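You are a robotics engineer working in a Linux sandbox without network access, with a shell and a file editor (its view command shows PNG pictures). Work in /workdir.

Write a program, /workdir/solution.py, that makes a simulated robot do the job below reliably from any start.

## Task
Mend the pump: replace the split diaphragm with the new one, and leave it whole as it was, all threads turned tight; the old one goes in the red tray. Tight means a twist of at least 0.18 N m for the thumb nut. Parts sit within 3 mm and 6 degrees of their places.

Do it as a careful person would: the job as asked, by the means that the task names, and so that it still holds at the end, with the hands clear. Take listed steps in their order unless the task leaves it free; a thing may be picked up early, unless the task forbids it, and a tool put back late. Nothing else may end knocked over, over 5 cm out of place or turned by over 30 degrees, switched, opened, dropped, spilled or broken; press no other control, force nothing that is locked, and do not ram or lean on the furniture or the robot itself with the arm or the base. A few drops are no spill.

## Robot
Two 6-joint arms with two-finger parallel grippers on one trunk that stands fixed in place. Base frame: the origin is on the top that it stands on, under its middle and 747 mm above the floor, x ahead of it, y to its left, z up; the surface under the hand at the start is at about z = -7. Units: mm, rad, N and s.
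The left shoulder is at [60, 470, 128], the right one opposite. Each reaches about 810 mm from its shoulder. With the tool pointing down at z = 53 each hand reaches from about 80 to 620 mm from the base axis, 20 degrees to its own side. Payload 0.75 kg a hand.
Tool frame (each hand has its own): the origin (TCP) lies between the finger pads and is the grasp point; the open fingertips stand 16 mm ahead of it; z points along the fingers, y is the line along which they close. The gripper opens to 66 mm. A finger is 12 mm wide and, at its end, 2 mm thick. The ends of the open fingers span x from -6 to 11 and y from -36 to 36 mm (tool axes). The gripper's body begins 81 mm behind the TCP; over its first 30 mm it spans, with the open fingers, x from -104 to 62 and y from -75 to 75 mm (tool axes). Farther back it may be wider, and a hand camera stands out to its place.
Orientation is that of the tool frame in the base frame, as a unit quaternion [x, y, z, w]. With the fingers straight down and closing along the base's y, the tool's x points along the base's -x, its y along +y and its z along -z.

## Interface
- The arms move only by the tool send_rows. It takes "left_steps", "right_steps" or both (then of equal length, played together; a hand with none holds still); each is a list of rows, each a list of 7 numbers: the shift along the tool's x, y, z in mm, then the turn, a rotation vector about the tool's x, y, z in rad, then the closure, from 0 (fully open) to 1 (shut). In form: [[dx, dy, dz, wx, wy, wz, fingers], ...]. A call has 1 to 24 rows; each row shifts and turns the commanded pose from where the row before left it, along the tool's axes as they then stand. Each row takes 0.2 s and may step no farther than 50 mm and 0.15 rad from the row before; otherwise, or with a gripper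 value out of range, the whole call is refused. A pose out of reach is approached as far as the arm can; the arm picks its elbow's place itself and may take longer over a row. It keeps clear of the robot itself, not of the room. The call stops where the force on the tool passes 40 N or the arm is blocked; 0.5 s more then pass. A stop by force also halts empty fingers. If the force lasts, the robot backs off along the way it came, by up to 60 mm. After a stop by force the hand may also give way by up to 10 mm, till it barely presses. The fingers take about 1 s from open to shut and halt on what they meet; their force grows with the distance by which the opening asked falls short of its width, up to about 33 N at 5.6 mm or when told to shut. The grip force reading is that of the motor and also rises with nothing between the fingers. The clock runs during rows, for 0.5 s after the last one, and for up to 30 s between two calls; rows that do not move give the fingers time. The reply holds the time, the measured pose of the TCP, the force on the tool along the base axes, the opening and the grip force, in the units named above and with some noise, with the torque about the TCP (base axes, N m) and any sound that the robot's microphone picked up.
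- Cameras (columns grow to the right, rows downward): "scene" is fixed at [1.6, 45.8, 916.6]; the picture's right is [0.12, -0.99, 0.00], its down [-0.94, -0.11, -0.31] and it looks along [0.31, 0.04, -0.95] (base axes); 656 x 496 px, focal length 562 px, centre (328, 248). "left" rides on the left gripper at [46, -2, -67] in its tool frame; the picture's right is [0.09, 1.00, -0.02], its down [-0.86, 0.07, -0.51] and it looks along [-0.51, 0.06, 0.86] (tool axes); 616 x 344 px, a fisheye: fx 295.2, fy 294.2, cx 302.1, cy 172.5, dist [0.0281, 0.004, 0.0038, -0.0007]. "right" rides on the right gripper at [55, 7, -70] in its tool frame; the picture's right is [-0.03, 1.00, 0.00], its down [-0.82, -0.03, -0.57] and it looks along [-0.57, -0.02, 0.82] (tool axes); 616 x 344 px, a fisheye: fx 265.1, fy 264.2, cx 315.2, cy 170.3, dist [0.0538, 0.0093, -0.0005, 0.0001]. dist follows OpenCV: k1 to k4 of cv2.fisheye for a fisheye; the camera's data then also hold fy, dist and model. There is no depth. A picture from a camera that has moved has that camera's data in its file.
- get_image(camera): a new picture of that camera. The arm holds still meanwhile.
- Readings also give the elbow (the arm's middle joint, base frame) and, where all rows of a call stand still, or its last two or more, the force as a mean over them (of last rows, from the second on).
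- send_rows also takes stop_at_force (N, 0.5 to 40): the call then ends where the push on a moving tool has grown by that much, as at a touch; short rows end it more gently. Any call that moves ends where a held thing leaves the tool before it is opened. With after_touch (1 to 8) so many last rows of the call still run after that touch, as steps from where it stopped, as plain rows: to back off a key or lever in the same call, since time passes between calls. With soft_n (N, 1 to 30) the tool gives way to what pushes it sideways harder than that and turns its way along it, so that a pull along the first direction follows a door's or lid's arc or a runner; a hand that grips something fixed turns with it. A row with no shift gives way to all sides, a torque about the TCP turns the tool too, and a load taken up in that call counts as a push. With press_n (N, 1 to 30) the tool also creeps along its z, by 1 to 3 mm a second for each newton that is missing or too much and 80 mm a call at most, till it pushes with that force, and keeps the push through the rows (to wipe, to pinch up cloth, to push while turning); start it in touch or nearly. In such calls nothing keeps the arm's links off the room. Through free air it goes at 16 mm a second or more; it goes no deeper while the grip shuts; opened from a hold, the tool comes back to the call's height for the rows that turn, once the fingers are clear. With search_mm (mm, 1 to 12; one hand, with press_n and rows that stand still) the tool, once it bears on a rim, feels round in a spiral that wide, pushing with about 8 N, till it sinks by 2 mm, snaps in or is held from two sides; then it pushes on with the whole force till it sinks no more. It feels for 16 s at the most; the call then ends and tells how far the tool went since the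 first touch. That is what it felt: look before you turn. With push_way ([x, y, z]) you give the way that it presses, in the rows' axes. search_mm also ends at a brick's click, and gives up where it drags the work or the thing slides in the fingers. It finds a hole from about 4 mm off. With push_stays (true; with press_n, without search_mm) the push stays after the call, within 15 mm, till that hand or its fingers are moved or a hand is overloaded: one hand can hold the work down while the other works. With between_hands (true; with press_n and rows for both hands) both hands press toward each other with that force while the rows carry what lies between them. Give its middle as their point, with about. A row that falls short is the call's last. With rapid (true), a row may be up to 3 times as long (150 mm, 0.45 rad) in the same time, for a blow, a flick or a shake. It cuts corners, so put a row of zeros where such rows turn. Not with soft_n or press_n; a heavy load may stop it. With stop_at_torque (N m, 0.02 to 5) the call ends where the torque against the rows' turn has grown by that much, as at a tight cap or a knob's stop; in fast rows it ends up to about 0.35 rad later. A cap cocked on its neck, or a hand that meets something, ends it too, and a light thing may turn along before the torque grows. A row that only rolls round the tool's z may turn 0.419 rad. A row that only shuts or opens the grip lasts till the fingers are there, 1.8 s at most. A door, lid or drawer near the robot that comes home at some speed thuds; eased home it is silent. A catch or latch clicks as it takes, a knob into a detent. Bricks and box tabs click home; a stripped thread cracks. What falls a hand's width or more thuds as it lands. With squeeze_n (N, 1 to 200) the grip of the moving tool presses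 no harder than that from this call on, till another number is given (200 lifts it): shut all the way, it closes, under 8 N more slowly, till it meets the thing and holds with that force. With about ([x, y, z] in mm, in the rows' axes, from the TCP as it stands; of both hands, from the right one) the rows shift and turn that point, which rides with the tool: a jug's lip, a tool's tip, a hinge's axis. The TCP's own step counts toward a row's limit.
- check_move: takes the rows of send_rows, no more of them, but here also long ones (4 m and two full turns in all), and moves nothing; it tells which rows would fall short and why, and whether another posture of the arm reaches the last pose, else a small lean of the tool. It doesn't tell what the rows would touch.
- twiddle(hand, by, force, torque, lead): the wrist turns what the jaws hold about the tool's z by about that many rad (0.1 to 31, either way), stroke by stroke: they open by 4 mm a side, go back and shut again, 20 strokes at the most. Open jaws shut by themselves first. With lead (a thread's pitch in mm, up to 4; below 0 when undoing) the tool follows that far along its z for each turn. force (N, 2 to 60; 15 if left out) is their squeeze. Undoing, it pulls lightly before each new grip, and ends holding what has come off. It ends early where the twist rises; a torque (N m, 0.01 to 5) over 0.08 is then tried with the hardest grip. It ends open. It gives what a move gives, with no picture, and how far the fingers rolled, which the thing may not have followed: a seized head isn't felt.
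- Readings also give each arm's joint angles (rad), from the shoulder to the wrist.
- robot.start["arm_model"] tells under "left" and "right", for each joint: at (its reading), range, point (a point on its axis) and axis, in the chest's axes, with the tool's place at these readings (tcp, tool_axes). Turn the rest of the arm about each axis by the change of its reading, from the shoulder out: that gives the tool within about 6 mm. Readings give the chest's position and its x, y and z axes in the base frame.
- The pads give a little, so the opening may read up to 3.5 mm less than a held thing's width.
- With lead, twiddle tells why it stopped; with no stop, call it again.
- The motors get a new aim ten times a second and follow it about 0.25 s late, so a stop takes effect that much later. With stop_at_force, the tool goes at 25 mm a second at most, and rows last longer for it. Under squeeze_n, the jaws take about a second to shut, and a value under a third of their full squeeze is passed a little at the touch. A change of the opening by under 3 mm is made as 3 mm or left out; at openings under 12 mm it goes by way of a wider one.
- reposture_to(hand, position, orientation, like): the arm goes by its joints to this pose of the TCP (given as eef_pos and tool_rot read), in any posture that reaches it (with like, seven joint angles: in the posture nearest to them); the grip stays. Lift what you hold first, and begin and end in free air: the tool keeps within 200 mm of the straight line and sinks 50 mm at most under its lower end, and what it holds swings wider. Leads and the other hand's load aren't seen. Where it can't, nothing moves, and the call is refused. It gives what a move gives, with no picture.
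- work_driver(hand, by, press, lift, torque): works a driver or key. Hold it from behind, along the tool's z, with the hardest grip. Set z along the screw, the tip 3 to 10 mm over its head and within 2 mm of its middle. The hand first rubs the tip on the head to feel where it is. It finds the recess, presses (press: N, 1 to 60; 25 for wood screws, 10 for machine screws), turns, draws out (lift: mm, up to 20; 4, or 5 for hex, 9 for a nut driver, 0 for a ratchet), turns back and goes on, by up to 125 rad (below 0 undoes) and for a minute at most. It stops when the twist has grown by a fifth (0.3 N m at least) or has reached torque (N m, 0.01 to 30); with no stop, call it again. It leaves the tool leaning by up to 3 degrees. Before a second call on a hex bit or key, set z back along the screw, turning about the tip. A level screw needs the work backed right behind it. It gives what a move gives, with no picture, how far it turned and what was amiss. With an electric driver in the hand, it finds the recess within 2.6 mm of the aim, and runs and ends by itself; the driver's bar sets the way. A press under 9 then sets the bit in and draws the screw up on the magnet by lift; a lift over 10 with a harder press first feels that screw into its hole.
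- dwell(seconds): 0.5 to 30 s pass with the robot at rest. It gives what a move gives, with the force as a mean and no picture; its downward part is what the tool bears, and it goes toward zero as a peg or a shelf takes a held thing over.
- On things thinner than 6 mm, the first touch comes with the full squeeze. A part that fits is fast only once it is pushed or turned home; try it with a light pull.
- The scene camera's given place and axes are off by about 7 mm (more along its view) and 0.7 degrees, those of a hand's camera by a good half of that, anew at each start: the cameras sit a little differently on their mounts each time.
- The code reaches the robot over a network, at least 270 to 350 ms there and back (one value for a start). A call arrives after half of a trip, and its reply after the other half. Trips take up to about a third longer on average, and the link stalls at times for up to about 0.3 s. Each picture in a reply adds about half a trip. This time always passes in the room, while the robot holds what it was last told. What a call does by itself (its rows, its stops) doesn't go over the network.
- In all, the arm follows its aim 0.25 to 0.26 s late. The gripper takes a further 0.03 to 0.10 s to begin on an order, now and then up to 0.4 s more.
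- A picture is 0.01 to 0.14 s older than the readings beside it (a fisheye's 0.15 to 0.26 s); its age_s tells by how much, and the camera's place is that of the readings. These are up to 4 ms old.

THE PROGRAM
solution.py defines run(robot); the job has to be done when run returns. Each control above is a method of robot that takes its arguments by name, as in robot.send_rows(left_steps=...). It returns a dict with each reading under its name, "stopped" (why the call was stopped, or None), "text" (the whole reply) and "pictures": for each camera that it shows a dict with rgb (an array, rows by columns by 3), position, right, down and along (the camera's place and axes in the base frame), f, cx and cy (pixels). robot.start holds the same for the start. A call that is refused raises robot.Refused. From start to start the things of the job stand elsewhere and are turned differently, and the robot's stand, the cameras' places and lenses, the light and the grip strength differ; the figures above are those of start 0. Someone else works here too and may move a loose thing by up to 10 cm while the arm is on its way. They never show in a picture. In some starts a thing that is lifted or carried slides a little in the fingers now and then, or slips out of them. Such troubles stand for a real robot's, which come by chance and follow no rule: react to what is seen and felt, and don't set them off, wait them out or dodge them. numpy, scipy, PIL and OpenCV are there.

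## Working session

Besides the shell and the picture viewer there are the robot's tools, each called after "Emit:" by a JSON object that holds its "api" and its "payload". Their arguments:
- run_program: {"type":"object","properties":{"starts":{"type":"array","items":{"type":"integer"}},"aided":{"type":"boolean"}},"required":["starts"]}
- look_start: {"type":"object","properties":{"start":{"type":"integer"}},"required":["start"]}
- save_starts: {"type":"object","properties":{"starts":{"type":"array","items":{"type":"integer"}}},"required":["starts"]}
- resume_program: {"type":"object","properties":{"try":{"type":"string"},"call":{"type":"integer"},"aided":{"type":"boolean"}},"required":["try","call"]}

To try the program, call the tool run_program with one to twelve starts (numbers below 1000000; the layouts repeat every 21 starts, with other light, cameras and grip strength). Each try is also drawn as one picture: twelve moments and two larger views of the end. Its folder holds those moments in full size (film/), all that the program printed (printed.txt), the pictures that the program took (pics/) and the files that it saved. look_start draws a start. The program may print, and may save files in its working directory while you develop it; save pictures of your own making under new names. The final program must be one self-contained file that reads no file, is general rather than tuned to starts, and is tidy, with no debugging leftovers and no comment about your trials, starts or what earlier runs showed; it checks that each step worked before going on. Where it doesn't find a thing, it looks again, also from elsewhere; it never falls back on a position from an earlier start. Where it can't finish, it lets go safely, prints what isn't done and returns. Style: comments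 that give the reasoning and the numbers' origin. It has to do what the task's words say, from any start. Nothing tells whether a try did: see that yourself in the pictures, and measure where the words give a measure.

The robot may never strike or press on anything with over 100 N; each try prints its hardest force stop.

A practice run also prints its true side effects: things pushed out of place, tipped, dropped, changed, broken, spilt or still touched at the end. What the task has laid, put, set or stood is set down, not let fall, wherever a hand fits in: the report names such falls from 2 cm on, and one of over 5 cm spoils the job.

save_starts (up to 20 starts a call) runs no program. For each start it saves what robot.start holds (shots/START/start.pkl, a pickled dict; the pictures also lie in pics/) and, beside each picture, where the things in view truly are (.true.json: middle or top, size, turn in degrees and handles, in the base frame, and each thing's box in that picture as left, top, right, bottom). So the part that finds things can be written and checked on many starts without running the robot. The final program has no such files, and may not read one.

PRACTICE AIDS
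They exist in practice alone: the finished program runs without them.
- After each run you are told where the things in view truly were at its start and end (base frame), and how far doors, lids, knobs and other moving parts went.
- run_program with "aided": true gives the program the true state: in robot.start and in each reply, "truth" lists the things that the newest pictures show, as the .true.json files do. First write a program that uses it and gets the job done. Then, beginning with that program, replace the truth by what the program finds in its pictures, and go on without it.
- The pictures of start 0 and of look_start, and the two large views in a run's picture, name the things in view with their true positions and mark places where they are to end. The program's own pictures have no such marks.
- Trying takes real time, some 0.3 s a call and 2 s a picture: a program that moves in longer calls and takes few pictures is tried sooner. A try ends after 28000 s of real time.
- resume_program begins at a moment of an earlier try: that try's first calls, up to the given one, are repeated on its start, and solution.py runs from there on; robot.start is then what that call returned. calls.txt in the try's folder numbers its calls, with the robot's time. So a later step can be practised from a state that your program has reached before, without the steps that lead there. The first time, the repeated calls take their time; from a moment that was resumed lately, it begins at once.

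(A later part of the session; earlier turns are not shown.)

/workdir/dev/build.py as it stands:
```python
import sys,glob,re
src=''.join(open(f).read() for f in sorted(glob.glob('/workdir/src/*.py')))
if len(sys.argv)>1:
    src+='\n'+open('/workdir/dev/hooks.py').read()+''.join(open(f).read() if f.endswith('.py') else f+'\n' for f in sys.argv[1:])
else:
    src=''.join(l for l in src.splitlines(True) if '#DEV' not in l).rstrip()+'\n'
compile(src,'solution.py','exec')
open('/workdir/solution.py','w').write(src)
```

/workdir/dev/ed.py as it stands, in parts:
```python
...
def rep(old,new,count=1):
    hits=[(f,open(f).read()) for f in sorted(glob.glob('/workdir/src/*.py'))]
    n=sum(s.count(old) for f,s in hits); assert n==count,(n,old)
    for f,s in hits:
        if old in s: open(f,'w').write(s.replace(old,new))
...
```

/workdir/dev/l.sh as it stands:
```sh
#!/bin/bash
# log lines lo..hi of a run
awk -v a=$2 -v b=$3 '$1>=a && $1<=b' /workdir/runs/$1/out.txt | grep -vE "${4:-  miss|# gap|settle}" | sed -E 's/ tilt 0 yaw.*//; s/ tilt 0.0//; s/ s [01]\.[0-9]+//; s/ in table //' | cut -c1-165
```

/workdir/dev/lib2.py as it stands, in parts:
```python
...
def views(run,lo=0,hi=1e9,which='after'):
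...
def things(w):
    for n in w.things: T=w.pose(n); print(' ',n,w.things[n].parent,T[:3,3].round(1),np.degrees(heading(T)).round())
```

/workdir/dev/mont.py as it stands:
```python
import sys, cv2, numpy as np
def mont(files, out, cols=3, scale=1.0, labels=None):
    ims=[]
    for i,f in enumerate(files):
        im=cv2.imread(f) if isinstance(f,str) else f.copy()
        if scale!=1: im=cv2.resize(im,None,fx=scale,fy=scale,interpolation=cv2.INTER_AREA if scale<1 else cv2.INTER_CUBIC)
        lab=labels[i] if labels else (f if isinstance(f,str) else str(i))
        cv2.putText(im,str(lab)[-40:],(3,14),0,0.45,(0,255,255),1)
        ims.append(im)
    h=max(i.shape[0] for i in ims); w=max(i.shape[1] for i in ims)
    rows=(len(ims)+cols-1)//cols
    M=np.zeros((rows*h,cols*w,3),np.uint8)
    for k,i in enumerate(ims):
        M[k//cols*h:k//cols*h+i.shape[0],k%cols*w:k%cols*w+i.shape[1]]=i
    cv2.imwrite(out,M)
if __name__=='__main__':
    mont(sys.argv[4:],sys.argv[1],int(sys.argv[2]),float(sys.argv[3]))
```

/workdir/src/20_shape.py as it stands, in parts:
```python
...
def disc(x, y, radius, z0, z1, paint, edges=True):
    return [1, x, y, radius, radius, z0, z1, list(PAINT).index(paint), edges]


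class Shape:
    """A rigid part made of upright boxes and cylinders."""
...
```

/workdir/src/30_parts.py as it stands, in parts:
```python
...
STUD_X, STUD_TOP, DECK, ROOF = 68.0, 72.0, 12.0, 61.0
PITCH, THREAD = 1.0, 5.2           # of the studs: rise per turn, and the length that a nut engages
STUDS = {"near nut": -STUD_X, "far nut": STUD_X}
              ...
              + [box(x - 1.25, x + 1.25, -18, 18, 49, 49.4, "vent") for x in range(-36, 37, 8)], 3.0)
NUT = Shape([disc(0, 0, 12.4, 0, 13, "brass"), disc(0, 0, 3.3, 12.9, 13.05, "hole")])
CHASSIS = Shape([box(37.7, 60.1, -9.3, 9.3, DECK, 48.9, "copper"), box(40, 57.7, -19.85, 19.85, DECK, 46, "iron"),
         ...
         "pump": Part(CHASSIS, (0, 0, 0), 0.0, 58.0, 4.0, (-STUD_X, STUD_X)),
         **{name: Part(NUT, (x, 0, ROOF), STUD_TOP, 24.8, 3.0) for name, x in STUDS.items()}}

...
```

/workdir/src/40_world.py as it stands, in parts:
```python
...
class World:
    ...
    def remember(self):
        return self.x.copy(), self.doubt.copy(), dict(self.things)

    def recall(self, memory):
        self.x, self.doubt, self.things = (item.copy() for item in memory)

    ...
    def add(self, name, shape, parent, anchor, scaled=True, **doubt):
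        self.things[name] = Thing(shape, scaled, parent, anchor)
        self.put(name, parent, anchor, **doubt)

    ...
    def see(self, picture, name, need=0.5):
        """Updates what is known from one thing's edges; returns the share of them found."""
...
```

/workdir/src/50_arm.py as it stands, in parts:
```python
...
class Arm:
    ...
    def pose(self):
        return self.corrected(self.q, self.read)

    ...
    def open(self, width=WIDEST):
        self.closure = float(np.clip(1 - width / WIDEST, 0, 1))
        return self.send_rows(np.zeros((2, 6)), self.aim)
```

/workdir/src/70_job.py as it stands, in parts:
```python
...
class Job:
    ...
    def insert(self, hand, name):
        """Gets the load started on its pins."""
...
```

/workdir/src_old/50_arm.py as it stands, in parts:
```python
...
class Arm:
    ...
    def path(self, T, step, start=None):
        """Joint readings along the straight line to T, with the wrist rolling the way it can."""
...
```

View /workdir/view/a.png

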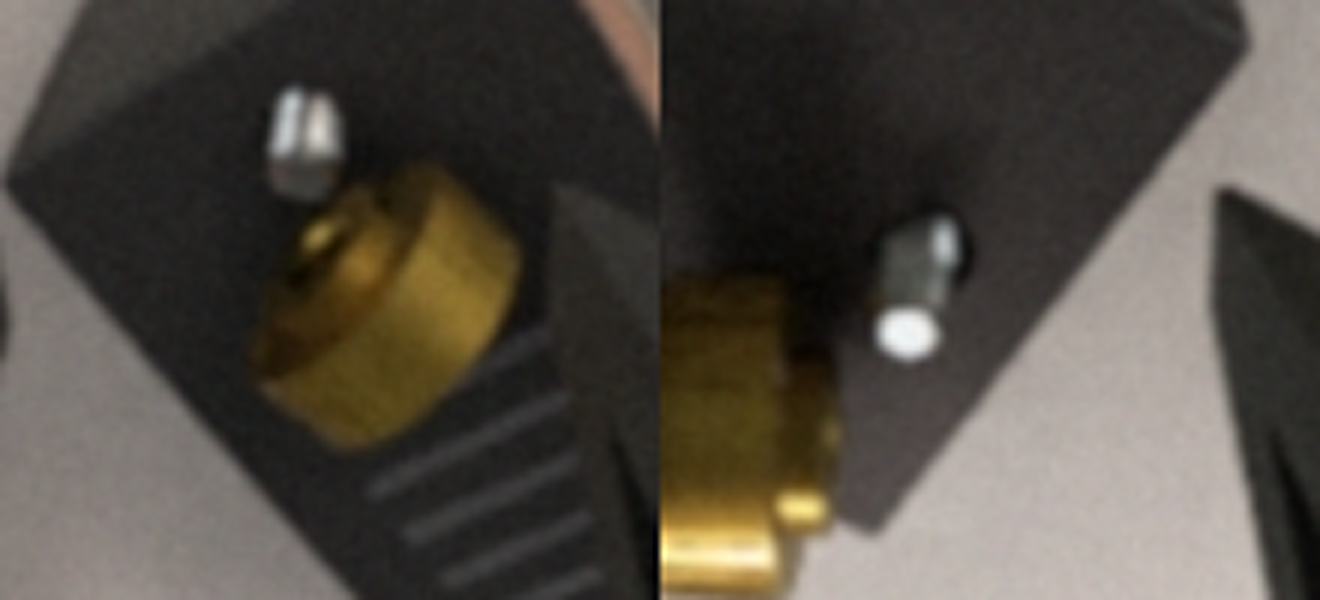

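```bash
cd /workdir && cat src/20_shape.py
```

```text
# ---------------------------------------------------------------- shapes and their edges

DARK = 18.0       # added to grey levels before ratios are taken, so that grain in black stays small
# Rough colours as the cameras show them; only the direction of a contrast is used.
PAINT = {"table": (165, 160, 148), "cover": (62, 60, 58), "vent": (105, 103, 100),
         "wood": (150, 105, 62), "brass": (170, 128, 42), "hole": (35, 32, 28),
         "cream": (150, 143, 125), "white": (195, 192, 178), "worn": (108, 104, 98), "blue": (48, 85, 125), "red": (150, 45, 42),
         "rubber": (32, 31, 31), "steel": (135, 135, 135), "copper": (150, 80, 42),
         "iron": (72, 70, 70), "black": (12, 12, 12)}
COLOURS = np.array(list(PAINT.values()), float)
# Brightness and two colour differences; the latter count more as shadows leave them alone.
OPPONENT = np.array([[1 / 3, 1 / 3, 1 / 3], [1.2, -1.2, 0], [0.6, 0.6, -1.2]], np.float32)


def box(x0, x1, y0, y1, z0, z1, paint, edges=True):
    return [0, (x0 + x1) / 2, (y0 + y1) / 2, (x1 - x0) / 2, (y1 - y0) / 2, z0, z1,
            list(PAINT).index(paint), edges]


def disc(x, y, radius, z0, z1, paint, edges=True):
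    return [1, x, y, radius, radius, z0, z1, list(PAINT).index(paint), edges]


class Shape:
    """A rigid part made of upright boxes and cylinders."""

    def __init__(self, solids, step=2.0):
        self.solids, self.step = np.array(solids, float), step

    def outline(self, eye):
        """Points on all edges and contours as seen from eye: places, tangents, edge numbers."""
        runs = []

        def line(a, b):
            a, b = np.array(a), np.array(b)
            length = np.linalg.norm(b - a)
            if length > 2:
                n = int(np.clip(length / self.step, 2, 24))
                t = (np.arange(n)[:, None] + 0.7) / (n + 0.4)
                runs.append((a + t * (b - a), np.tile((b - a) / length, (n, 1))))

        for is_round, x, y, hx, hy, z0, z1, _, edges in self.solids:
            if not edges:
                continue
            levels = (z1, z0) if z1 - z0 > 0.5 else (z1,)
            if is_round:
                a = np.linspace(0, 2 * np.pi, 4 * int(np.clip(2 * hx / self.step, 3, 12)), False)
                ring = np.c_[np.cos(a), np.sin(a), 0 * a]
                for z in levels:
                    for arc in np.split(ring, 4):
                        runs.append(([x, y, z] + hx * arc, arc[:, [1, 0, 2]] * [-1, 1, 0]))
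                way = np.arctan2(eye[1] - y, eye[0] - x)
                half = np.arccos(min(1.0, hx / np.hypot(eye[0] - x, eye[1] - y)))
                corners = [(x + hx * np.cos(b), y + hx * np.sin(b))
                           for b in (way - half, way + half) if half > 0.3]
            else:
                corners = [(x - hx, y - hy), (x + hx, y - hy), (x + hx, y + hy), (x - hx, y + hy)]
                for z in levels:
                    for i in range(4):
                        line((*corners[i - 1], z), (*corners[i], z))
            for corner in corners:
                line((*corner, z0), (*corner, z1))
        number = np.concatenate([np.full(len(p), i) for i, (p, _) in enumerate(runs)])
        return np.vstack([p for p, _ in runs]), np.vstack([t for _, t in runs]), number

    def distance(self, points):
        """How far each point is from the shape; below zero inside it."""
        is_round, x, y, hx, hy, z0, z1, _, _ = self.solids.T
        dx, dy = abs(points[:, :1] - x), abs(points[:, 1:2] - y)
        out = np.stack([np.where(is_round, np.hypot(dx, dy), dx) - hx, np.where(is_round, -np.inf, dy - hy),
                        np.maximum(z0 - points[:, 2:], points[:, 2:] - z1)])
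        return (np.linalg.norm(np.maximum(out, 0), axis=0) + np.minimum(out.max(0), 0)).min(1)

    def cast(self, eye, rays, shrink=0.0):
        """First hit of each ray: how far (in ray lengths), its paint, and the face (0 is level)."""
        is_round, x, y, hx, hy, z0, z1, paint, _ = self.solids.T
        hx, hy = hx - shrink, hy - shrink
        dx, dy, dz = (np.where(abs(rays) < 1e-9, 1e-9, rays).T)[:, :, None]
        ox, oy = eye[0] - x, eye[1] - y

        def slab(low, high, d):
            return np.minimum(low / d, high / d), np.maximum(low / d, high / d)

        x_in, x_out = slab(-hx - ox, hx - ox, dx)
        y_in, y_out = slab(-hy - oy, hy - oy, dy)
        z_in, z_out = slab(z0 + shrink - eye[2], z1 - shrink - eye[2], dz)
        a, b = dx * dx + dy * dy, dx * ox + dy * oy
        square = b * b - a * (ox * ox + oy * oy - hx * hx)
        root = np.sqrt(np.maximum(square, 0))
        side_in = np.where(is_round, np.where(square > 0, (-b - root) / a, np.inf),
                           np.maximum(x_in, y_in))
        side_out = np.where(is_round, (-b + root) / a, np.minimum(x_out, y_out))
        t = np.maximum(side_in, z_in)
        t[(t > np.minimum(side_out, z_out)) | (t < 0)] = np.inf
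        face = np.where(z_in >= side_in, 0, np.where(is_round, 3 + np.arange(len(x)), 1 + (x_in > y_in)))
        first = (np.arange(len(rays)), t.argmin(1))
        return t[first], paint[first[1]].astype(int), face[first]


def trace(scene, rays, shrink=0.0):
    """Casts camera rays at (shape, pose in the camera's frame, size) triples."""
    far, paint, face = np.full(len(rays), np.inf), np.zeros(len(rays), int), np.zeros(len(rays), int)
    for shape, T, size in scene:
        t, p, f = shape.cast(inv(T)[:3, 3] / size, rays @ T[:3, :3] / size, shrink)
        nearer = t < far
        far[nearer], paint[nearer], face[nearer] = t[nearer], p[nearer], f[nearer]
    return far, paint, face


def visible_edges(picture, scene, index, hidden):
    """The edge points of one thing of the scene that should show, with their expected contrast."""
    shape, T, size = scene[index]
    points, tangents, number = shape.outline(inv(T)[:3, 3] / size)
    X = carry(T, points * size)
    uv = picture.project(X)
    keep = picture.inside(uv) & ~hidden(uv, X)
    keep[keep] = trace(scene, X[keep], 0.02)[0] > 0.9995
    points, number, X, uv = points[keep], number[keep], X[keep], uv[keep]
    along = picture.project(X + 0.1 * tangents[keep] @ T[:3, :3].T) - uv
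    normal = unit(along[:, ::-1] * [1, -1])
    (far_a, paint_a, face_a), (far_b, paint_b, face_b) = (
        trace(scene, picture.rays(uv + side * normal)) for side in (-1.3, 1.3))

    def shade(paint, face):                       # the light comes from above
        return np.log(COLOURS[paint] * np.where(face, 0.75, 1.0)[:, None] + DARK) @ OPPONENT.T

    contrast = shade(paint_b, face_b) - shade(paint_a, face_a)
    known = np.linalg.norm(contrast, axis=1) > 0.36
    # An edge that runs toward the camera is too short to measure.
    keep = (((paint_a != paint_b) | (face_a != face_b))
            & (np.linalg.norm(along, axis=1) * np.linalg.norm(X, axis=1) > 0.025 * picture.focal[0]))
    edges = {"point": points, "uv": uv, "normal": normal, "contrast": unit(contrast), "known": known,
             "number": number + 1000 * index, "thing": np.full(len(uv), index)}
    return {key: value[keep] for key, value in edges.items()}


def edge_strength(picture, edges, uv, blur):
    """How much the places uv (edge points by tries) look like their edges, and the raw slope."""
    du, dv, mean = picture.slopes(blur)
    normal = edges["normal"].astype(np.float32)
    slope = sample(du, uv) * normal[:, None, :1] + sample(dv, uv) * normal[:, None, 1:]
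    step = (slope / sample(mean, uv)) @ OPPONENT.T
    whole = np.sqrt(np.einsum("ijk,ijk->ij", step, step)) + 1e-6
    agree = np.maximum(np.einsum("ijk,ik->ij", step, edges["contrast"].astype(np.float32)), 0)
    return np.where(edges["known"][:, None], agree * agree / whole, 0.6 * whole), slope


def find_edges(picture, edges, uv, reach, blur):
    """The likeliest edge within reach pixels across each point: offset, weight, and way to bright."""
    offsets = np.arange(-reach - 1, reach + 2, dtype=np.float32)
    strength, slope = edge_strength(
        picture, edges, uv[:, None] + offsets[None, :, None] * edges["normal"][:, None], blur)
    steep = np.linalg.norm(slope, axis=2)
    peak = (steep[:, 1:-1] >= steep[:, :-2]) & (steep[:, 1:-1] > steep[:, 2:])
    sure = peak * strength[:, 1:-1] ** 2 / (strength[:, 1:-1] ** 2 + 0.13 ** 2)
    rows = np.arange(len(uv))
    best = (sure * np.exp(-(offsets[1:-1] / reach) ** 2)).argmax(1)
    before, top, after = steep[rows, best], steep[rows, best + 1], steep[rows, best + 2]
    fraction = np.clip(0.5 * (after - before) / np.maximum(2 * top - before - after, 1e-6), -0.5, 0.5)
    weight = sure[rows, best] * (sure[rows, best] > 0.15) * picture.inside(uv)
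    return offsets[best + 1] + fraction, weight, np.tanh(slope[rows, best + 1].mean(1) / 60)


def share_found(picture, edges, uv):
    """How many of the edges that should be plain lie at uv. Glare can turn a contrast round, so any counts."""
    found = np.zeros(len(uv), bool)
    for known in (edges["known"], found.copy()):
        offset, weight, _ = find_edges(picture, dict(edges, known=known), uv, 2, 0.8)
        found |= (weight > 0) & (abs(offset) < 1.1)
    return found[edges["known"]].mean()


def align(picture, edges, flow, start=None):
    """Fits edge points to a picture.

    flow (points by 2 by unknowns) tells how the points move in the picture per standard deviation
    of each unknown. Returns the unknowns, their information matrix, and each point's misfit and
    support (0 to 1).
    """
    count, unknowns = len(flow), flow.shape[2]
    across = np.einsum("ij,ijk->ik", edges["normal"], flow)
    spread = np.sqrt((flow ** 2).sum((1, 2)).mean() / 2)          # pixels of doubt
    # Errors along one edge go together, so a long edge counts like a few points only.
    _, which, members = np.unique(edges["number"], return_inverse=True, return_counts=True)
    trust = np.where(edges["known"], 1.0, 0.4) / (0.5 ** 2 + members[which] * 0.3 ** 2)

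    def refine(u, reaches):
        for reach in reaches:
            offset, weight, bright = find_edges(picture, edges, edges["uv"] + flow @ u, reach,
                                                0.8 if reach < 6 else 1.6)
            # One more unknown: bright areas bleed over dark ones by a fraction of a pixel.
            A, target = np.c_[across, 0.3 * bright], across @ u + offset
            misfit = offset
            for _ in range(3):
                support = weight / (1 + (misfit / (0.45 * reach)) ** 2) ** 2
                w = support * trust * min(1.0, (3 / reach) ** 2)
                information = A.T @ (A * w[:, None]) + np.eye(unknowns + 1)
                solution = np.linalg.solve(information, A.T @ (w * target))
                misfit = target - A @ solution
            u = solution[:-1]
        merit = 2 * (support * trust).sum() - 0.5 * u @ u
        return merit, u, np.linalg.inv(information)[:-1, :-1], misfit, support

    if start is not None:
        return refine(start, (3, 2, 2))[1:]
    guesses = [np.zeros(unknowns)]
    if spread > 1.5:
        # Too unsure to go to the nearest edge: try poses drawn from the doubt, coarse to fine.
        rng = np.random.default_rng(0)
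        some = rng.choice(count, min(count, 220), False, trust / trust.sum())
        few = {key: value[some] for key, value in edges.items()}
        tries, width = 1.2 * rng.standard_normal((2500, unknowns)), 0.4
        for blur in (3.2, 1.6, 1.6) if spread > 7 else (1.6, 1.6):
            uv = few["uv"][:, None] + (flow[some] @ tries.T).transpose(0, 2, 1)
            strength = edge_strength(picture, few, uv, blur)[0]
            score = (strength / (strength + 0.3)).mean(0) - 0.0005 * (tries ** 2).sum(1)
            kept = []
            for i in np.argsort(-score)[:200]:
                if all(np.abs(uv[:, i] - uv[:, k]).mean() > 0.7 * blur for k in kept):
                    kept.append(i)
                if len(kept) == 12:
                    break
            best = tries[kept]
            jitter = width * rng.standard_normal((len(best), 90, unknowns)) * rng.random((1, 90, 1))
            tries, width = np.vstack([best, (best[:, None] + jitter).reshape(-1, unknowns)]), width * 0.6
        guesses += list(best[:5])
    fits = [refine(u, (5, 3, 2) if spread > 1.0 else (3, 2)) for u in guesses]
    return refine(max(fits, key=lambda fit: fit[0])[1], (3, 2, 2))[1:]
```

```bash
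cd /workdir/dev && cat > t4.py <<'E'
from lib2 import *
import re
S=[]
for run in ['037_start0','037_start1','037_start17','037_start9','039_start0','035_start0','040_start0']:
    V=views(run,which='before'); done=set()
    for l in open(f'../runs/{run}/out.txt'):
        m=re.match(r'(\d+)\s+see ([a-z]+ nut) [01]\..* in (left|right|table)',l)
        if m and (m[2],m[3]) not in done: done.add((m[2],m[3])); S.append((V[int(m[1])],m[2],m[3]))
print(len(S))
def ev(sh):
    out=[]
    for p,name,par in S:
        w=p.w; mem=w.remember(); w.things[name]=w.things[name]._replace(shape=sh); T=w.pose(name); p.fits=[]; s=w.see(p,name,0); out.append((s,np.linalg.norm(p.fits[-1]['u']),(w.pose(name)-T)[2,3],p.fits[-1]['sup'].mean())); w.recall(mem)
    out=np.array(out); h=np.array([s[2]!='table' for s in S]); return out[h].mean(0),out[~h].mean(0)
if __name__=='__main__':
 for r in (12.2,12.4,12.6):
  for z0 in (1,2,2.5,3,3.5):
    for hole in (3.3,):
        print(r,z0,hole,*ev(Shape([disc(0,0,r,z0,13,'brass'),disc(0,0,7.5,0,z0,'brass'),disc(0,0,hole,12.9,13.05,'hole')])))
E
python3 t4.py
```

```text
24
12.2 1 3.3 [0.92 0.97 0.08 0.47] [0.8  1.07 0.31 0.47]
12.2 2 3.3 [0.95 1.02 0.32 0.51] [0.8  1.16 0.36 0.48]
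12.2 2.5 3.3 [0.93 1.17 0.44 0.51] [0.8  1.21 0.38 0.48]
12.2 3 3.3 [0.86 1.29 0.51 0.49] [0.81 1.25 0.4  0.48]
12.2 3.5 3.3 [0.81 1.31 0.51 0.46] [0.8  1.26 0.4  0.47]
12.4 1 3.3 [ 0.82  0.9  -0.09  0.5 ] [0.9  0.94 0.17 0.58]
12.4 2 3.3 [ 0.95  0.9  -0.    0.59] [0.9  1.01 0.22 0.61]
12.4 2.5 3.3 [0.96 0.89 0.13 0.62] [0.91 1.07 0.25 0.61]
12.4 3 3.3 [0.96 0.97 0.27 0.63] [0.91 1.14 0.29 0.62]
12.4 3.5 3.3 [0.92 1.09 0.36 0.6 ] [0.91 1.18 0.31 0.62]
12.6 1 3.3 [ 0.73  0.93 -0.24  0.52] [ 0.9   0.79 -0.07  0.62]
12.6 2 3.3 [ 0.9   1.11 -0.34  0.59] [ 0.92  0.81 -0.05  0.65]
12.6 2.5 3.3 [ 0.96  1.04 -0.26  0.64] [ 0.92  0.83 -0.03  0.67]
12.6 3 3.3 [ 0.97  0.94 -0.12  0.67] [0.92 0.85 0.   0.68]
12.6 3.5 3.3 [0.95 0.93 0.02 0.65] [0.92 0.88 0.03 0.68]
```

```bash
cd /workdir && grep -h -B1 -A1 "roll<slacken" runs/037*/out.txt runs/035*/out.txt | grep -v miss | cut -c1-140; dev/l.sh 039_start0 500 583 | grep -vE "see (far|cover)|open<" | head -80
```

```text
65 145.1s l open<pinch 2 [206.7  95.2  72.4] F [ 0.6 -1.1  0.4] Mz -0.01 w 21.8  
66 148.1s l roll<slacken 11 [206.2  95.5  72.4] F [ 2.2 -5.4  0. ] Mz -0.08 w 21.8  
67 149.6s l open<slacken 2 [206.4  95.   72.3] F [ 2.6 -8.9  0.4] Mz 0.04 w 38.7  
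--
92 207.3s r open<pinch 2 [243.2 -28.   73.1] F [4.3 9.4 0.9] Mz -0.08 w 22.1  
93 210.4s r roll<slacken 11 [242.6 -28.   73.3] F [2.1 4.1 0.6] Mz -0.07 w 22.1  
94 212.2s r open<slacken 2 [242.6 -28.   73.3] F [-0.2 -2.3 -0.4] Mz -0.02 w 39.0  
--
93 194.3s l open<pinch 2 [106.9 101.2  75.6] F [ 1.  -7.3  0. ] Mz 0.05 w 22.7  
94 197.3s l roll<slacken 11 [107.1 101.6  75.7] F [-0.1 -4.2 -0.2] Mz -0.05 w 22.7  
95 198.7s l open<slacken 2 [107.3 101.9  75.8] F [ 0.5 -0.8 -2.3] Mz 0.02 w 40.8  
--
121 251.2s r open<pinch 2 [231.8  58.   77.4] F [0.5 0.8 2.2] Mz -0.05 w 23.4  
122 254.2s r roll<slacken 11 [231.3  58.4  77.3] F [-3.6 -6.9  0.2] Mz -0.04 w 23.4  
123 256.4s r open<slacken 2 [231.6  58.3  77.4] F [2.6 5.4 1.3] Mz 0.0 w 40.3  
--
62 143.5s l open<pinch 2 [197.7 123.7  79.5] F [ 1.6 -4.1  0.7] Mz 0.0 w 24.2  
63 146.6s l roll<slacken 11 [197.8 124.4  79.4] F [ 1.1 -0.8  7.4] Mz -0.01 w 24.2  
64 149.1s l open<slacken 2 [197.8 124.4  79.4] F [ 0.3 -0.3  0.1] Mz 0.0 w 42.1  
--
86 194.7s r open<pinch 2 [236.9 -10.9  82.2] F [-0.1  1.5 -0.2] Mz -0.01 w 24.2  
87 197.8s r roll<slacken 11 [236.9 -10.8  82.2] F [2.1 7.  0.7] Mz -0.03 w 24.2  
88 199.3s r open<slacken 2 [237.4 -10.9  82.2] F [ 1.6  4.7 -1.9] Mz 0.02 w 41.3  
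--
66 158.4s l open<pinch 2 [145.8 140.8  81.6] F [ 2.1 -7.1  0. ] Mz -0.01 w 24.8  
67 161.4s l roll<slacken 11 [146.3 141.4  82. ] F [ 0.7 -3.3  0.2] Mz -0.06 w 24.8  
68 163.1s l open<slacken 2 [146.5 141.5  82. ] F [ 1.9 -6.3  0.1] Mz 0.04 w 42.9  
--
89 208.8s r open<pinch 2 [170.5  -1.6  82.4] F [0.5 7.5 3.5] Mz -0.01 w 25.4  
90 211.9s r roll<slacken 11 [170.7  -1.5  82.5] F [1.4 9.4 8.6] Mz -0.07 w 25.4  
91 213.3s r open<slacken 2 [170.5  -1.5  82.2] F [1.3 4.5 2.6] Mz -0.01 w 42.6  
--
65 140.8s l open<pinch 2 [207.4  93.4  73.7] F [ 2.8 -6.3 -0.1] Mz -0.01 w 21.8  
66 143.8s l roll<slacken 11 [207.2  93.7  73.5] F [ 3.5 -8.8  1.1] Mz -0.02 w 21.8  
67 145.7s l open<slacken 2 [206.9  93.5  73.5] F [-1.7  4.2 -1.8] Mz -0.04 w 38.7  
--
92 201.3s r open<pinch 2 [241.9 -28.4  74.5] F [3.5 7.3 0.4] Mz -0.03 w 22.1  
93 204.3s r roll<slacken 11 [241.8 -28.5  74.5] F [1.1 3.1 0.1] Mz -0.08 w 22.1  
94 205.8s r open<slacken 2 [241.8 -28.5  74.5] F [ 4.7 10.3 -0.6] Mz 0.0 w 39.0  
500 1042.1s l press<seat 5 [219.8  28.   53.9] F [ 0.2 -1.2 -0.6] Mz 0.02 w 53.4  
502 1046.0s l move<back_off 8 [219.4  28.4 113.8] F [ 1.1 -2.9 -1.5] Mz -0.02 w 65.9  
502 ## STEP 16 run the near nut down t 1046.0 cpu 4
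504 1049.0s l go<views 4 [208.6  70.  121.7] F [  4.1 -11.4   0.8] Mz 0.01 w 65.9  
505    see pump 0.86 |u| 0.6 at [218.7  30.4  -5.2] yaw -69.7 | err [-0.3  1.7  1.1]
506 1053.3s l go<views 14 [196.6  68.1 122.2] F [ 3.1 -6.7 -0.3] Mz 0.05 w 65.9  
507    see pump 0.65 |u| 0.7 at [218.8  30.3  -5.2] yaw -69.7 | err [-0.1  1.6  1.1]
509 1059.1s l go<reach_for 13 [149.8 200.2  85.3] F [ 1.  -5.4 -0.5] Mz 0.0 w 39.0  
510    see near nut 0.83 |u| 0.9 at [149.2 200.   -4.7] yaw -74.7 | err [0.2 1.  2.4]
511 1061.9s l move<reach_for 7 [150.5 200.7  37.2] F [1.8 0.  3.3] Mz 0.05 w 39.0  
512    see near nut 0.76 |u| 0.6 at [149.2 200.   -4.6] yaw -74.7 | err [0.2 1.  2.5]
513 1064.5s l move<reach_for 6 [150.2 199.9  14.7] F [-0.2 -0.8  2.6] Mz -0.01 w 39.0  
515 1068.4s l move<lift 7 [150.5 200.8  27.1] F [-0.6  2.2 -5.3] Mz 0.03 w 22.4  
516 1070.1s l move<draw_clear 4 [149.8 201.5  36.7] F [ 0.4 -0.6 -6.1] Mz 0.0 w 22.4  
517    see near nut 0.65 |u| 0.6 at [149.3 201.7  17.1] yaw -75.1 tilt 0.4 in left [ 0.4 -0.  19.5] | err [-0.7  0.7  2.3] tilt 1 yaw -136.0
517    see near nut 0.93 |u| 1.0 at [149.8 200.3  15.3] yaw -75.1 tilt 2.2 in left [-1.2  0.1 21.4] | err [-0.2 -0.5  0.4] tilt 1 yaw -136.0
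518 1076.4s l go<insert 24 [192.6  95.1  94.9] F [-3.8  9.1 -2.9] Mz -0.01 w 22.4  
519 1077.8s l go<insert 3 [195.   89.6  95.3] F [-2.   3.3 -0.8] Mz -0.05 w 22.4  
520    see near nut 0.90 |u| 0.2 at [194.6  89.6  73.8] yaw 80.0 tilt 0.4 in left [-1.2  0.1 21.5] | err [-0.3  1.6  0.9] tilt 3 yaw 19.0
521 1079.8s l move<insert 3 [196.4  90.4  92.8] F [-1.4  3.9 -1.1] Mz 0.02 w 22.4  
522 1082.3s l home_in<line_up 8 [196.2  89.5  85.6] F [ 0.4 -2.   2.7] Mz 0.0 w 22.4  
523 1084.8s l home_in<line_up 8 [197.2  90.3  85.2] F [0.  2.  0.5] Mz -0.01 w 22.4  
524    see near nut 0.90 |u| 0.2 at [197.1  90.4  63.6] yaw 80.2 tilt 0.2 in left [-1.3  0.1 21.5] | err [0.1 1.4 0.8] tilt 3 yaw 19.0
525 1087.8s l home_in<line_up 8 [197.2  88.3  86. ] F [ 1.2 -3.1  2.8] Mz 0.02 w 22.4  
526 1090.3s l home_in<line_up 8 [195.7  89.1  85.8] F [-0.2 -2.7  2.5] Mz 0.0 w 22.4  
527 1092.7s l home_in<line_up 8 [196.9  89.3  86.3] F [ 0.9 -2.9  2.5] Mz 0.0 w 22.4  
528    see near nut 0.92 |u| 0.2 at [196.8  89.2  64.9] yaw 80.2 tilt 0.3 in left [-1.3  0.1 21.5] | err [-0.2  1.3  0. ] tilt 3 yaw 19.0
528 # probe (0, 0) [-67.   -0.1  74.6]
529 1095.2s l sink<insert 5 [196.8  89.9  80. ] F [-1.5  4.1  0.2] Mz 0.0 w 22.4  
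529 # sunk [-68.    0.2  -4.3]
531 1098.5s l roll<spin 1 [197.3  89.9  79.6] F [1.4 0.1 2.2] Mz 0.01 w 39.4  
532    see near nut 0.67 |u| 1.6 at [196.1  88.3  59.3] yaw -69.4 in pump [-67.9  -0.   68.7] | err [-0.9  0.3  2.5]
536 1113.1s l roll<spin 23 [196.2  89.2  75.1] F [-0.7  5.  -0.3] Mz 0.04 w 21.8  
536 # spin 5.49 None
538 1118.2s l roll<spin 14 [195.8  88.1  75.7] F [ 0.5 -1.6  1.6] Mz 0.01 w 39.7  
539    see near nut 0.61 |u| 0.8 at [195.5  89.4  58.3] yaw -69.3 in pump [-68.   -0.   67.5] | err [-0.5  0.4  2.4]
542 1130.7s l roll<spin 23 [195.5  90.8  74.1] F [ 2.5 -4.5 -0.1] Mz 0.02 w 22.1  
542 # spin 10.97 None
544 1135.9s l roll<spin 14 [194.6  90.7  74. ] F [ 1.1 -3.6 -2.7] Mz -0.04 w 39.0  
545    see near nut 0.71 |u| 0.7 at [195.1  90.4  57.3] yaw -73.8 in pump [-68.   -0.   66.5] | err [0.1 0.4 2.4]
547 1148.0s l roll<spin 23 [195.2  91.   74.1] F [ 0.1  0.6 -1. ] Mz 0.09 w 22.1  
547 # spin 16.45 None
549 1153.2s l roll<spin 14 [194.4  90.8  74.1] F [ 1.7 -4.  -1.3] Mz -0.03 w 39.0  
550    see near nut 0.70 |u| 0.8 at [194.6  90.8  56.5] yaw -74.3 in pump [-68.   -0.   65.7] | err [-0.4 -0.2  2.7]
553 1166.4s l roll<spin 23 [194.8  92.4  71.8] F [ 1.4 -3.7  0. ] Mz 0.08 w 21.8  
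553 # spin 21.95 None
555 1171.8s l roll<spin 14 [194.5  92.6  71.8] F [ 2.8 -4.1 -1.6] Mz -0.02 w 39.0  
556    see near nut 0.74 |u| 1.1 at [194.9  91.3  56.2] yaw -74.9 in pump [-68.    0.   65.4] | err [-0.1  0.3  3.4]
558 1182.8s l roll<spin 23 [195.   92.9  71.5] F [ 2.3 -6.   0.3] Mz 0.02 w 22.1  
558 # spin 27.34 None
560 1188.0s l roll<spin 14 [193.9  92.7  71.4] F [ 3.  -5.2 -1.8] Mz 0.02 w 39.0  
561    see near nut 0.71 |u| 0.7 at [195.1  92.2  54.8] yaw -75.1 in pump [-68.    0.   63.9] | err [0.1 0.2 2.9]
567 1203.1s l roll<spin 23 [195.5  93.6  70.5] F [-0.4 -1.   0.6] Mz 0.0 w 21.8  
567 # spin 32.82 None
569 1208.5s l roll<spin 15 [195.4  93.4  70.5] F [ 0.6 -3.3  1.3] Mz -0.02 w 39.7  
570    see near nut 0.68 |u| 1.0 at [195.3  93.   54.5] yaw -75.5 in pump [-68.    0.   63.5] | err [ 0.3 -0.   2.6]
572 1217.2s l roll<spin 23 [195.7  93.7  70.5] F [-0.5 -0.1 -0.5] Mz 0.03 w 22.1  
572 # spin 38.31 None
574 1222.3s l roll<spin 14 [195.6  92.9  70.3] F [ 1.3 -2.7  2.2] Mz -0.01 w 39.0  
575    see near nut 0.69 |u| 0.6 at [195.4  93.6  53.8] yaw -75.9 in pump [-68.   -0.   62.8] | err [-0.6  0.6  2.9]
581 1236.4s l roll<spin 23 [196.1  93.8  70.7] F [-0.6  2.5  1. ] Mz -0.19 w 21.8 stopped in row 19 (left hand): the torque grew by the amount asked; the commanded p
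581 # spin 42.5 stopped in row 19 (left hand): the torque grew by the amount asked; the commanded pose is now the measured one
583 1240.1s l move<back_off 7 [196.   94.9 116.4] F [ 0.   1.1 -4.1] Mz 0.0 w 39.7  
583 ## STEP 17 run the far nut down t 1240.1 cpu 6
```

```bash
cd /workdir && cat dev/ed.py && python3 - <<'E'
import sys; sys.path.insert(0,'dev')
from ed import *
rep('''NUT = Shape([disc(0, 0, 12.4, 0, 13, "brass"), disc(0, 0, 3.3, 12.9, 13.05, "hole")])''',
'''NUT = Shape([disc(0, 0, 12.55, 3, 13, "brass"), disc(0, 0, 7.5, 0, 3, "brass"), disc(0, 0, 3.3, 12.9, 13.05, "hole")])''')
rep("PITCH, THREAD = 1.0, 5.2 ","PITCH, THREAD = 1.0, 6.2 ")
rep("STUD_TOP, 24.8, 3.0)","STUD_TOP, 25.0, 3.0)")
E
python3 dev/build.py "MAXFAIL=2"
```

```text
import glob
def rep(old,new,count=1):
    hits=[(f,open(f).read()) for f in sorted(glob.glob('/workdir/src/*.py'))]
    n=sum(s.count(old) for f,s in hits); assert n==count,(n,old)
    for f,s in hits:
        if old in s: open(f,'w').write(s.replace(old,new))
def between(a,b,new):
    "replace from a up to (not including) b"
    hits=[(f,open(f).read()) for f in sorted(glob.glob('/workdir/src/*.py')) if a in open(f).read()]
    assert len(hits)==1 and hits[0][1].count(a)==1,(len(hits),a); f,s=hits[0]; i=s.index(a); j=s.index(b,i+1) if b else len(s)
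    open(f,'w').write(s[:i]+new+s[j:])
```

Emit:
{"api": "resume_program", "payload": {"try": "039_start0", "call": 583, "aided": true}}

```text
start 0: the program ran to its end; ended at 1568 s after 137 calls; force stops 0; side effects: none; picture: runs/041_start0/film.png
truly, at the start (base frame, mm): air pump middle [225.0, 37.0, 27.0], turned -74.0 degrees; pump cover middle [226.0, 32.0, 27.0], turned -74.0 degrees; new diaphragm middle [301.0, 301.0, 4.0], turned 143.0 degrees; thumb nut middle [208.0, 93.0, 57.0], turned -32.0 degrees; thumb nut middle [244.0, -30.0, 58.0], turned -79.0 degrees; scrap top [379.0, -33.0, -3.0], turned 60.0 degrees; red tray middle [379.0, -33.0, 3.0], turned 60.0 degrees; air pump leaflet middle [590.0, 83.0, 126.0], turned -101.0 degrees; spares board middle [410.0, 329.0, -3.0], turned -56.0 degrees; teal t-shirt middle [294.0, -407.0, 28.0], its own corners (two of the hem, then the upper outer ends) [[305.0, -472.0, -6.0], [270.0, -411.0, -6.0], [329.0, -307.0, -6.0], [338.0, -393.0, -6.0]], the middle of its top edge [319.0, -397.0, 70.0], 17% lying open
truly, at the end (base frame, mm): air pump middle [207.0, 32.0, 27.0], turned -82.0 degrees; pump cover middle [209.0, 26.0, 27.0], turned -82.0 degrees; thumb nut middle [199.0, 89.0, 56.0], turned 89.0 degrees; thumb nut middle [217.0, -37.0, 56.0], turned -15.0 degrees; split diaphragm middle [379.0, -40.0, 7.0], turned -6.0 degrees; scrap top [379.0, -33.0, -3.0], turned 60.0 degrees; teal t-shirt middle [294.0, -407.0, 28.0], its own corners (two of the hem, then the upper outer ends) [[305.0, -472.0, -6.0], [270.0, -411.0, -6.0], [329.0, -307.0, -6.0], [338.0, -393.0, -6.0]], the middle of its top edge [319.0, -397.0, 70.0], 17% lying open; orange towel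 middle [527.0, 546.0, 14.0], its own corners [[439.0, 575.0, -6.0], [459.0, 478.0, -6.0], [515.0, 425.0, -4.0], [634.0, 597.0, -6.0]], 23% lying open; spares board middle [410.0, 329.0, -3.0], turned -56.0 degrees; temple leaflet middle [153.0, -945.0, 126.0], turned -103.0 degrees; sponge filter leaflet middle [352.0, -992.0, 126.0], turned -103.0 degrees
resume 039_start0/ck_17.pkl 0.5
The pump is mended, both nuts are tight, and the old diaphragm is in the tray.
```

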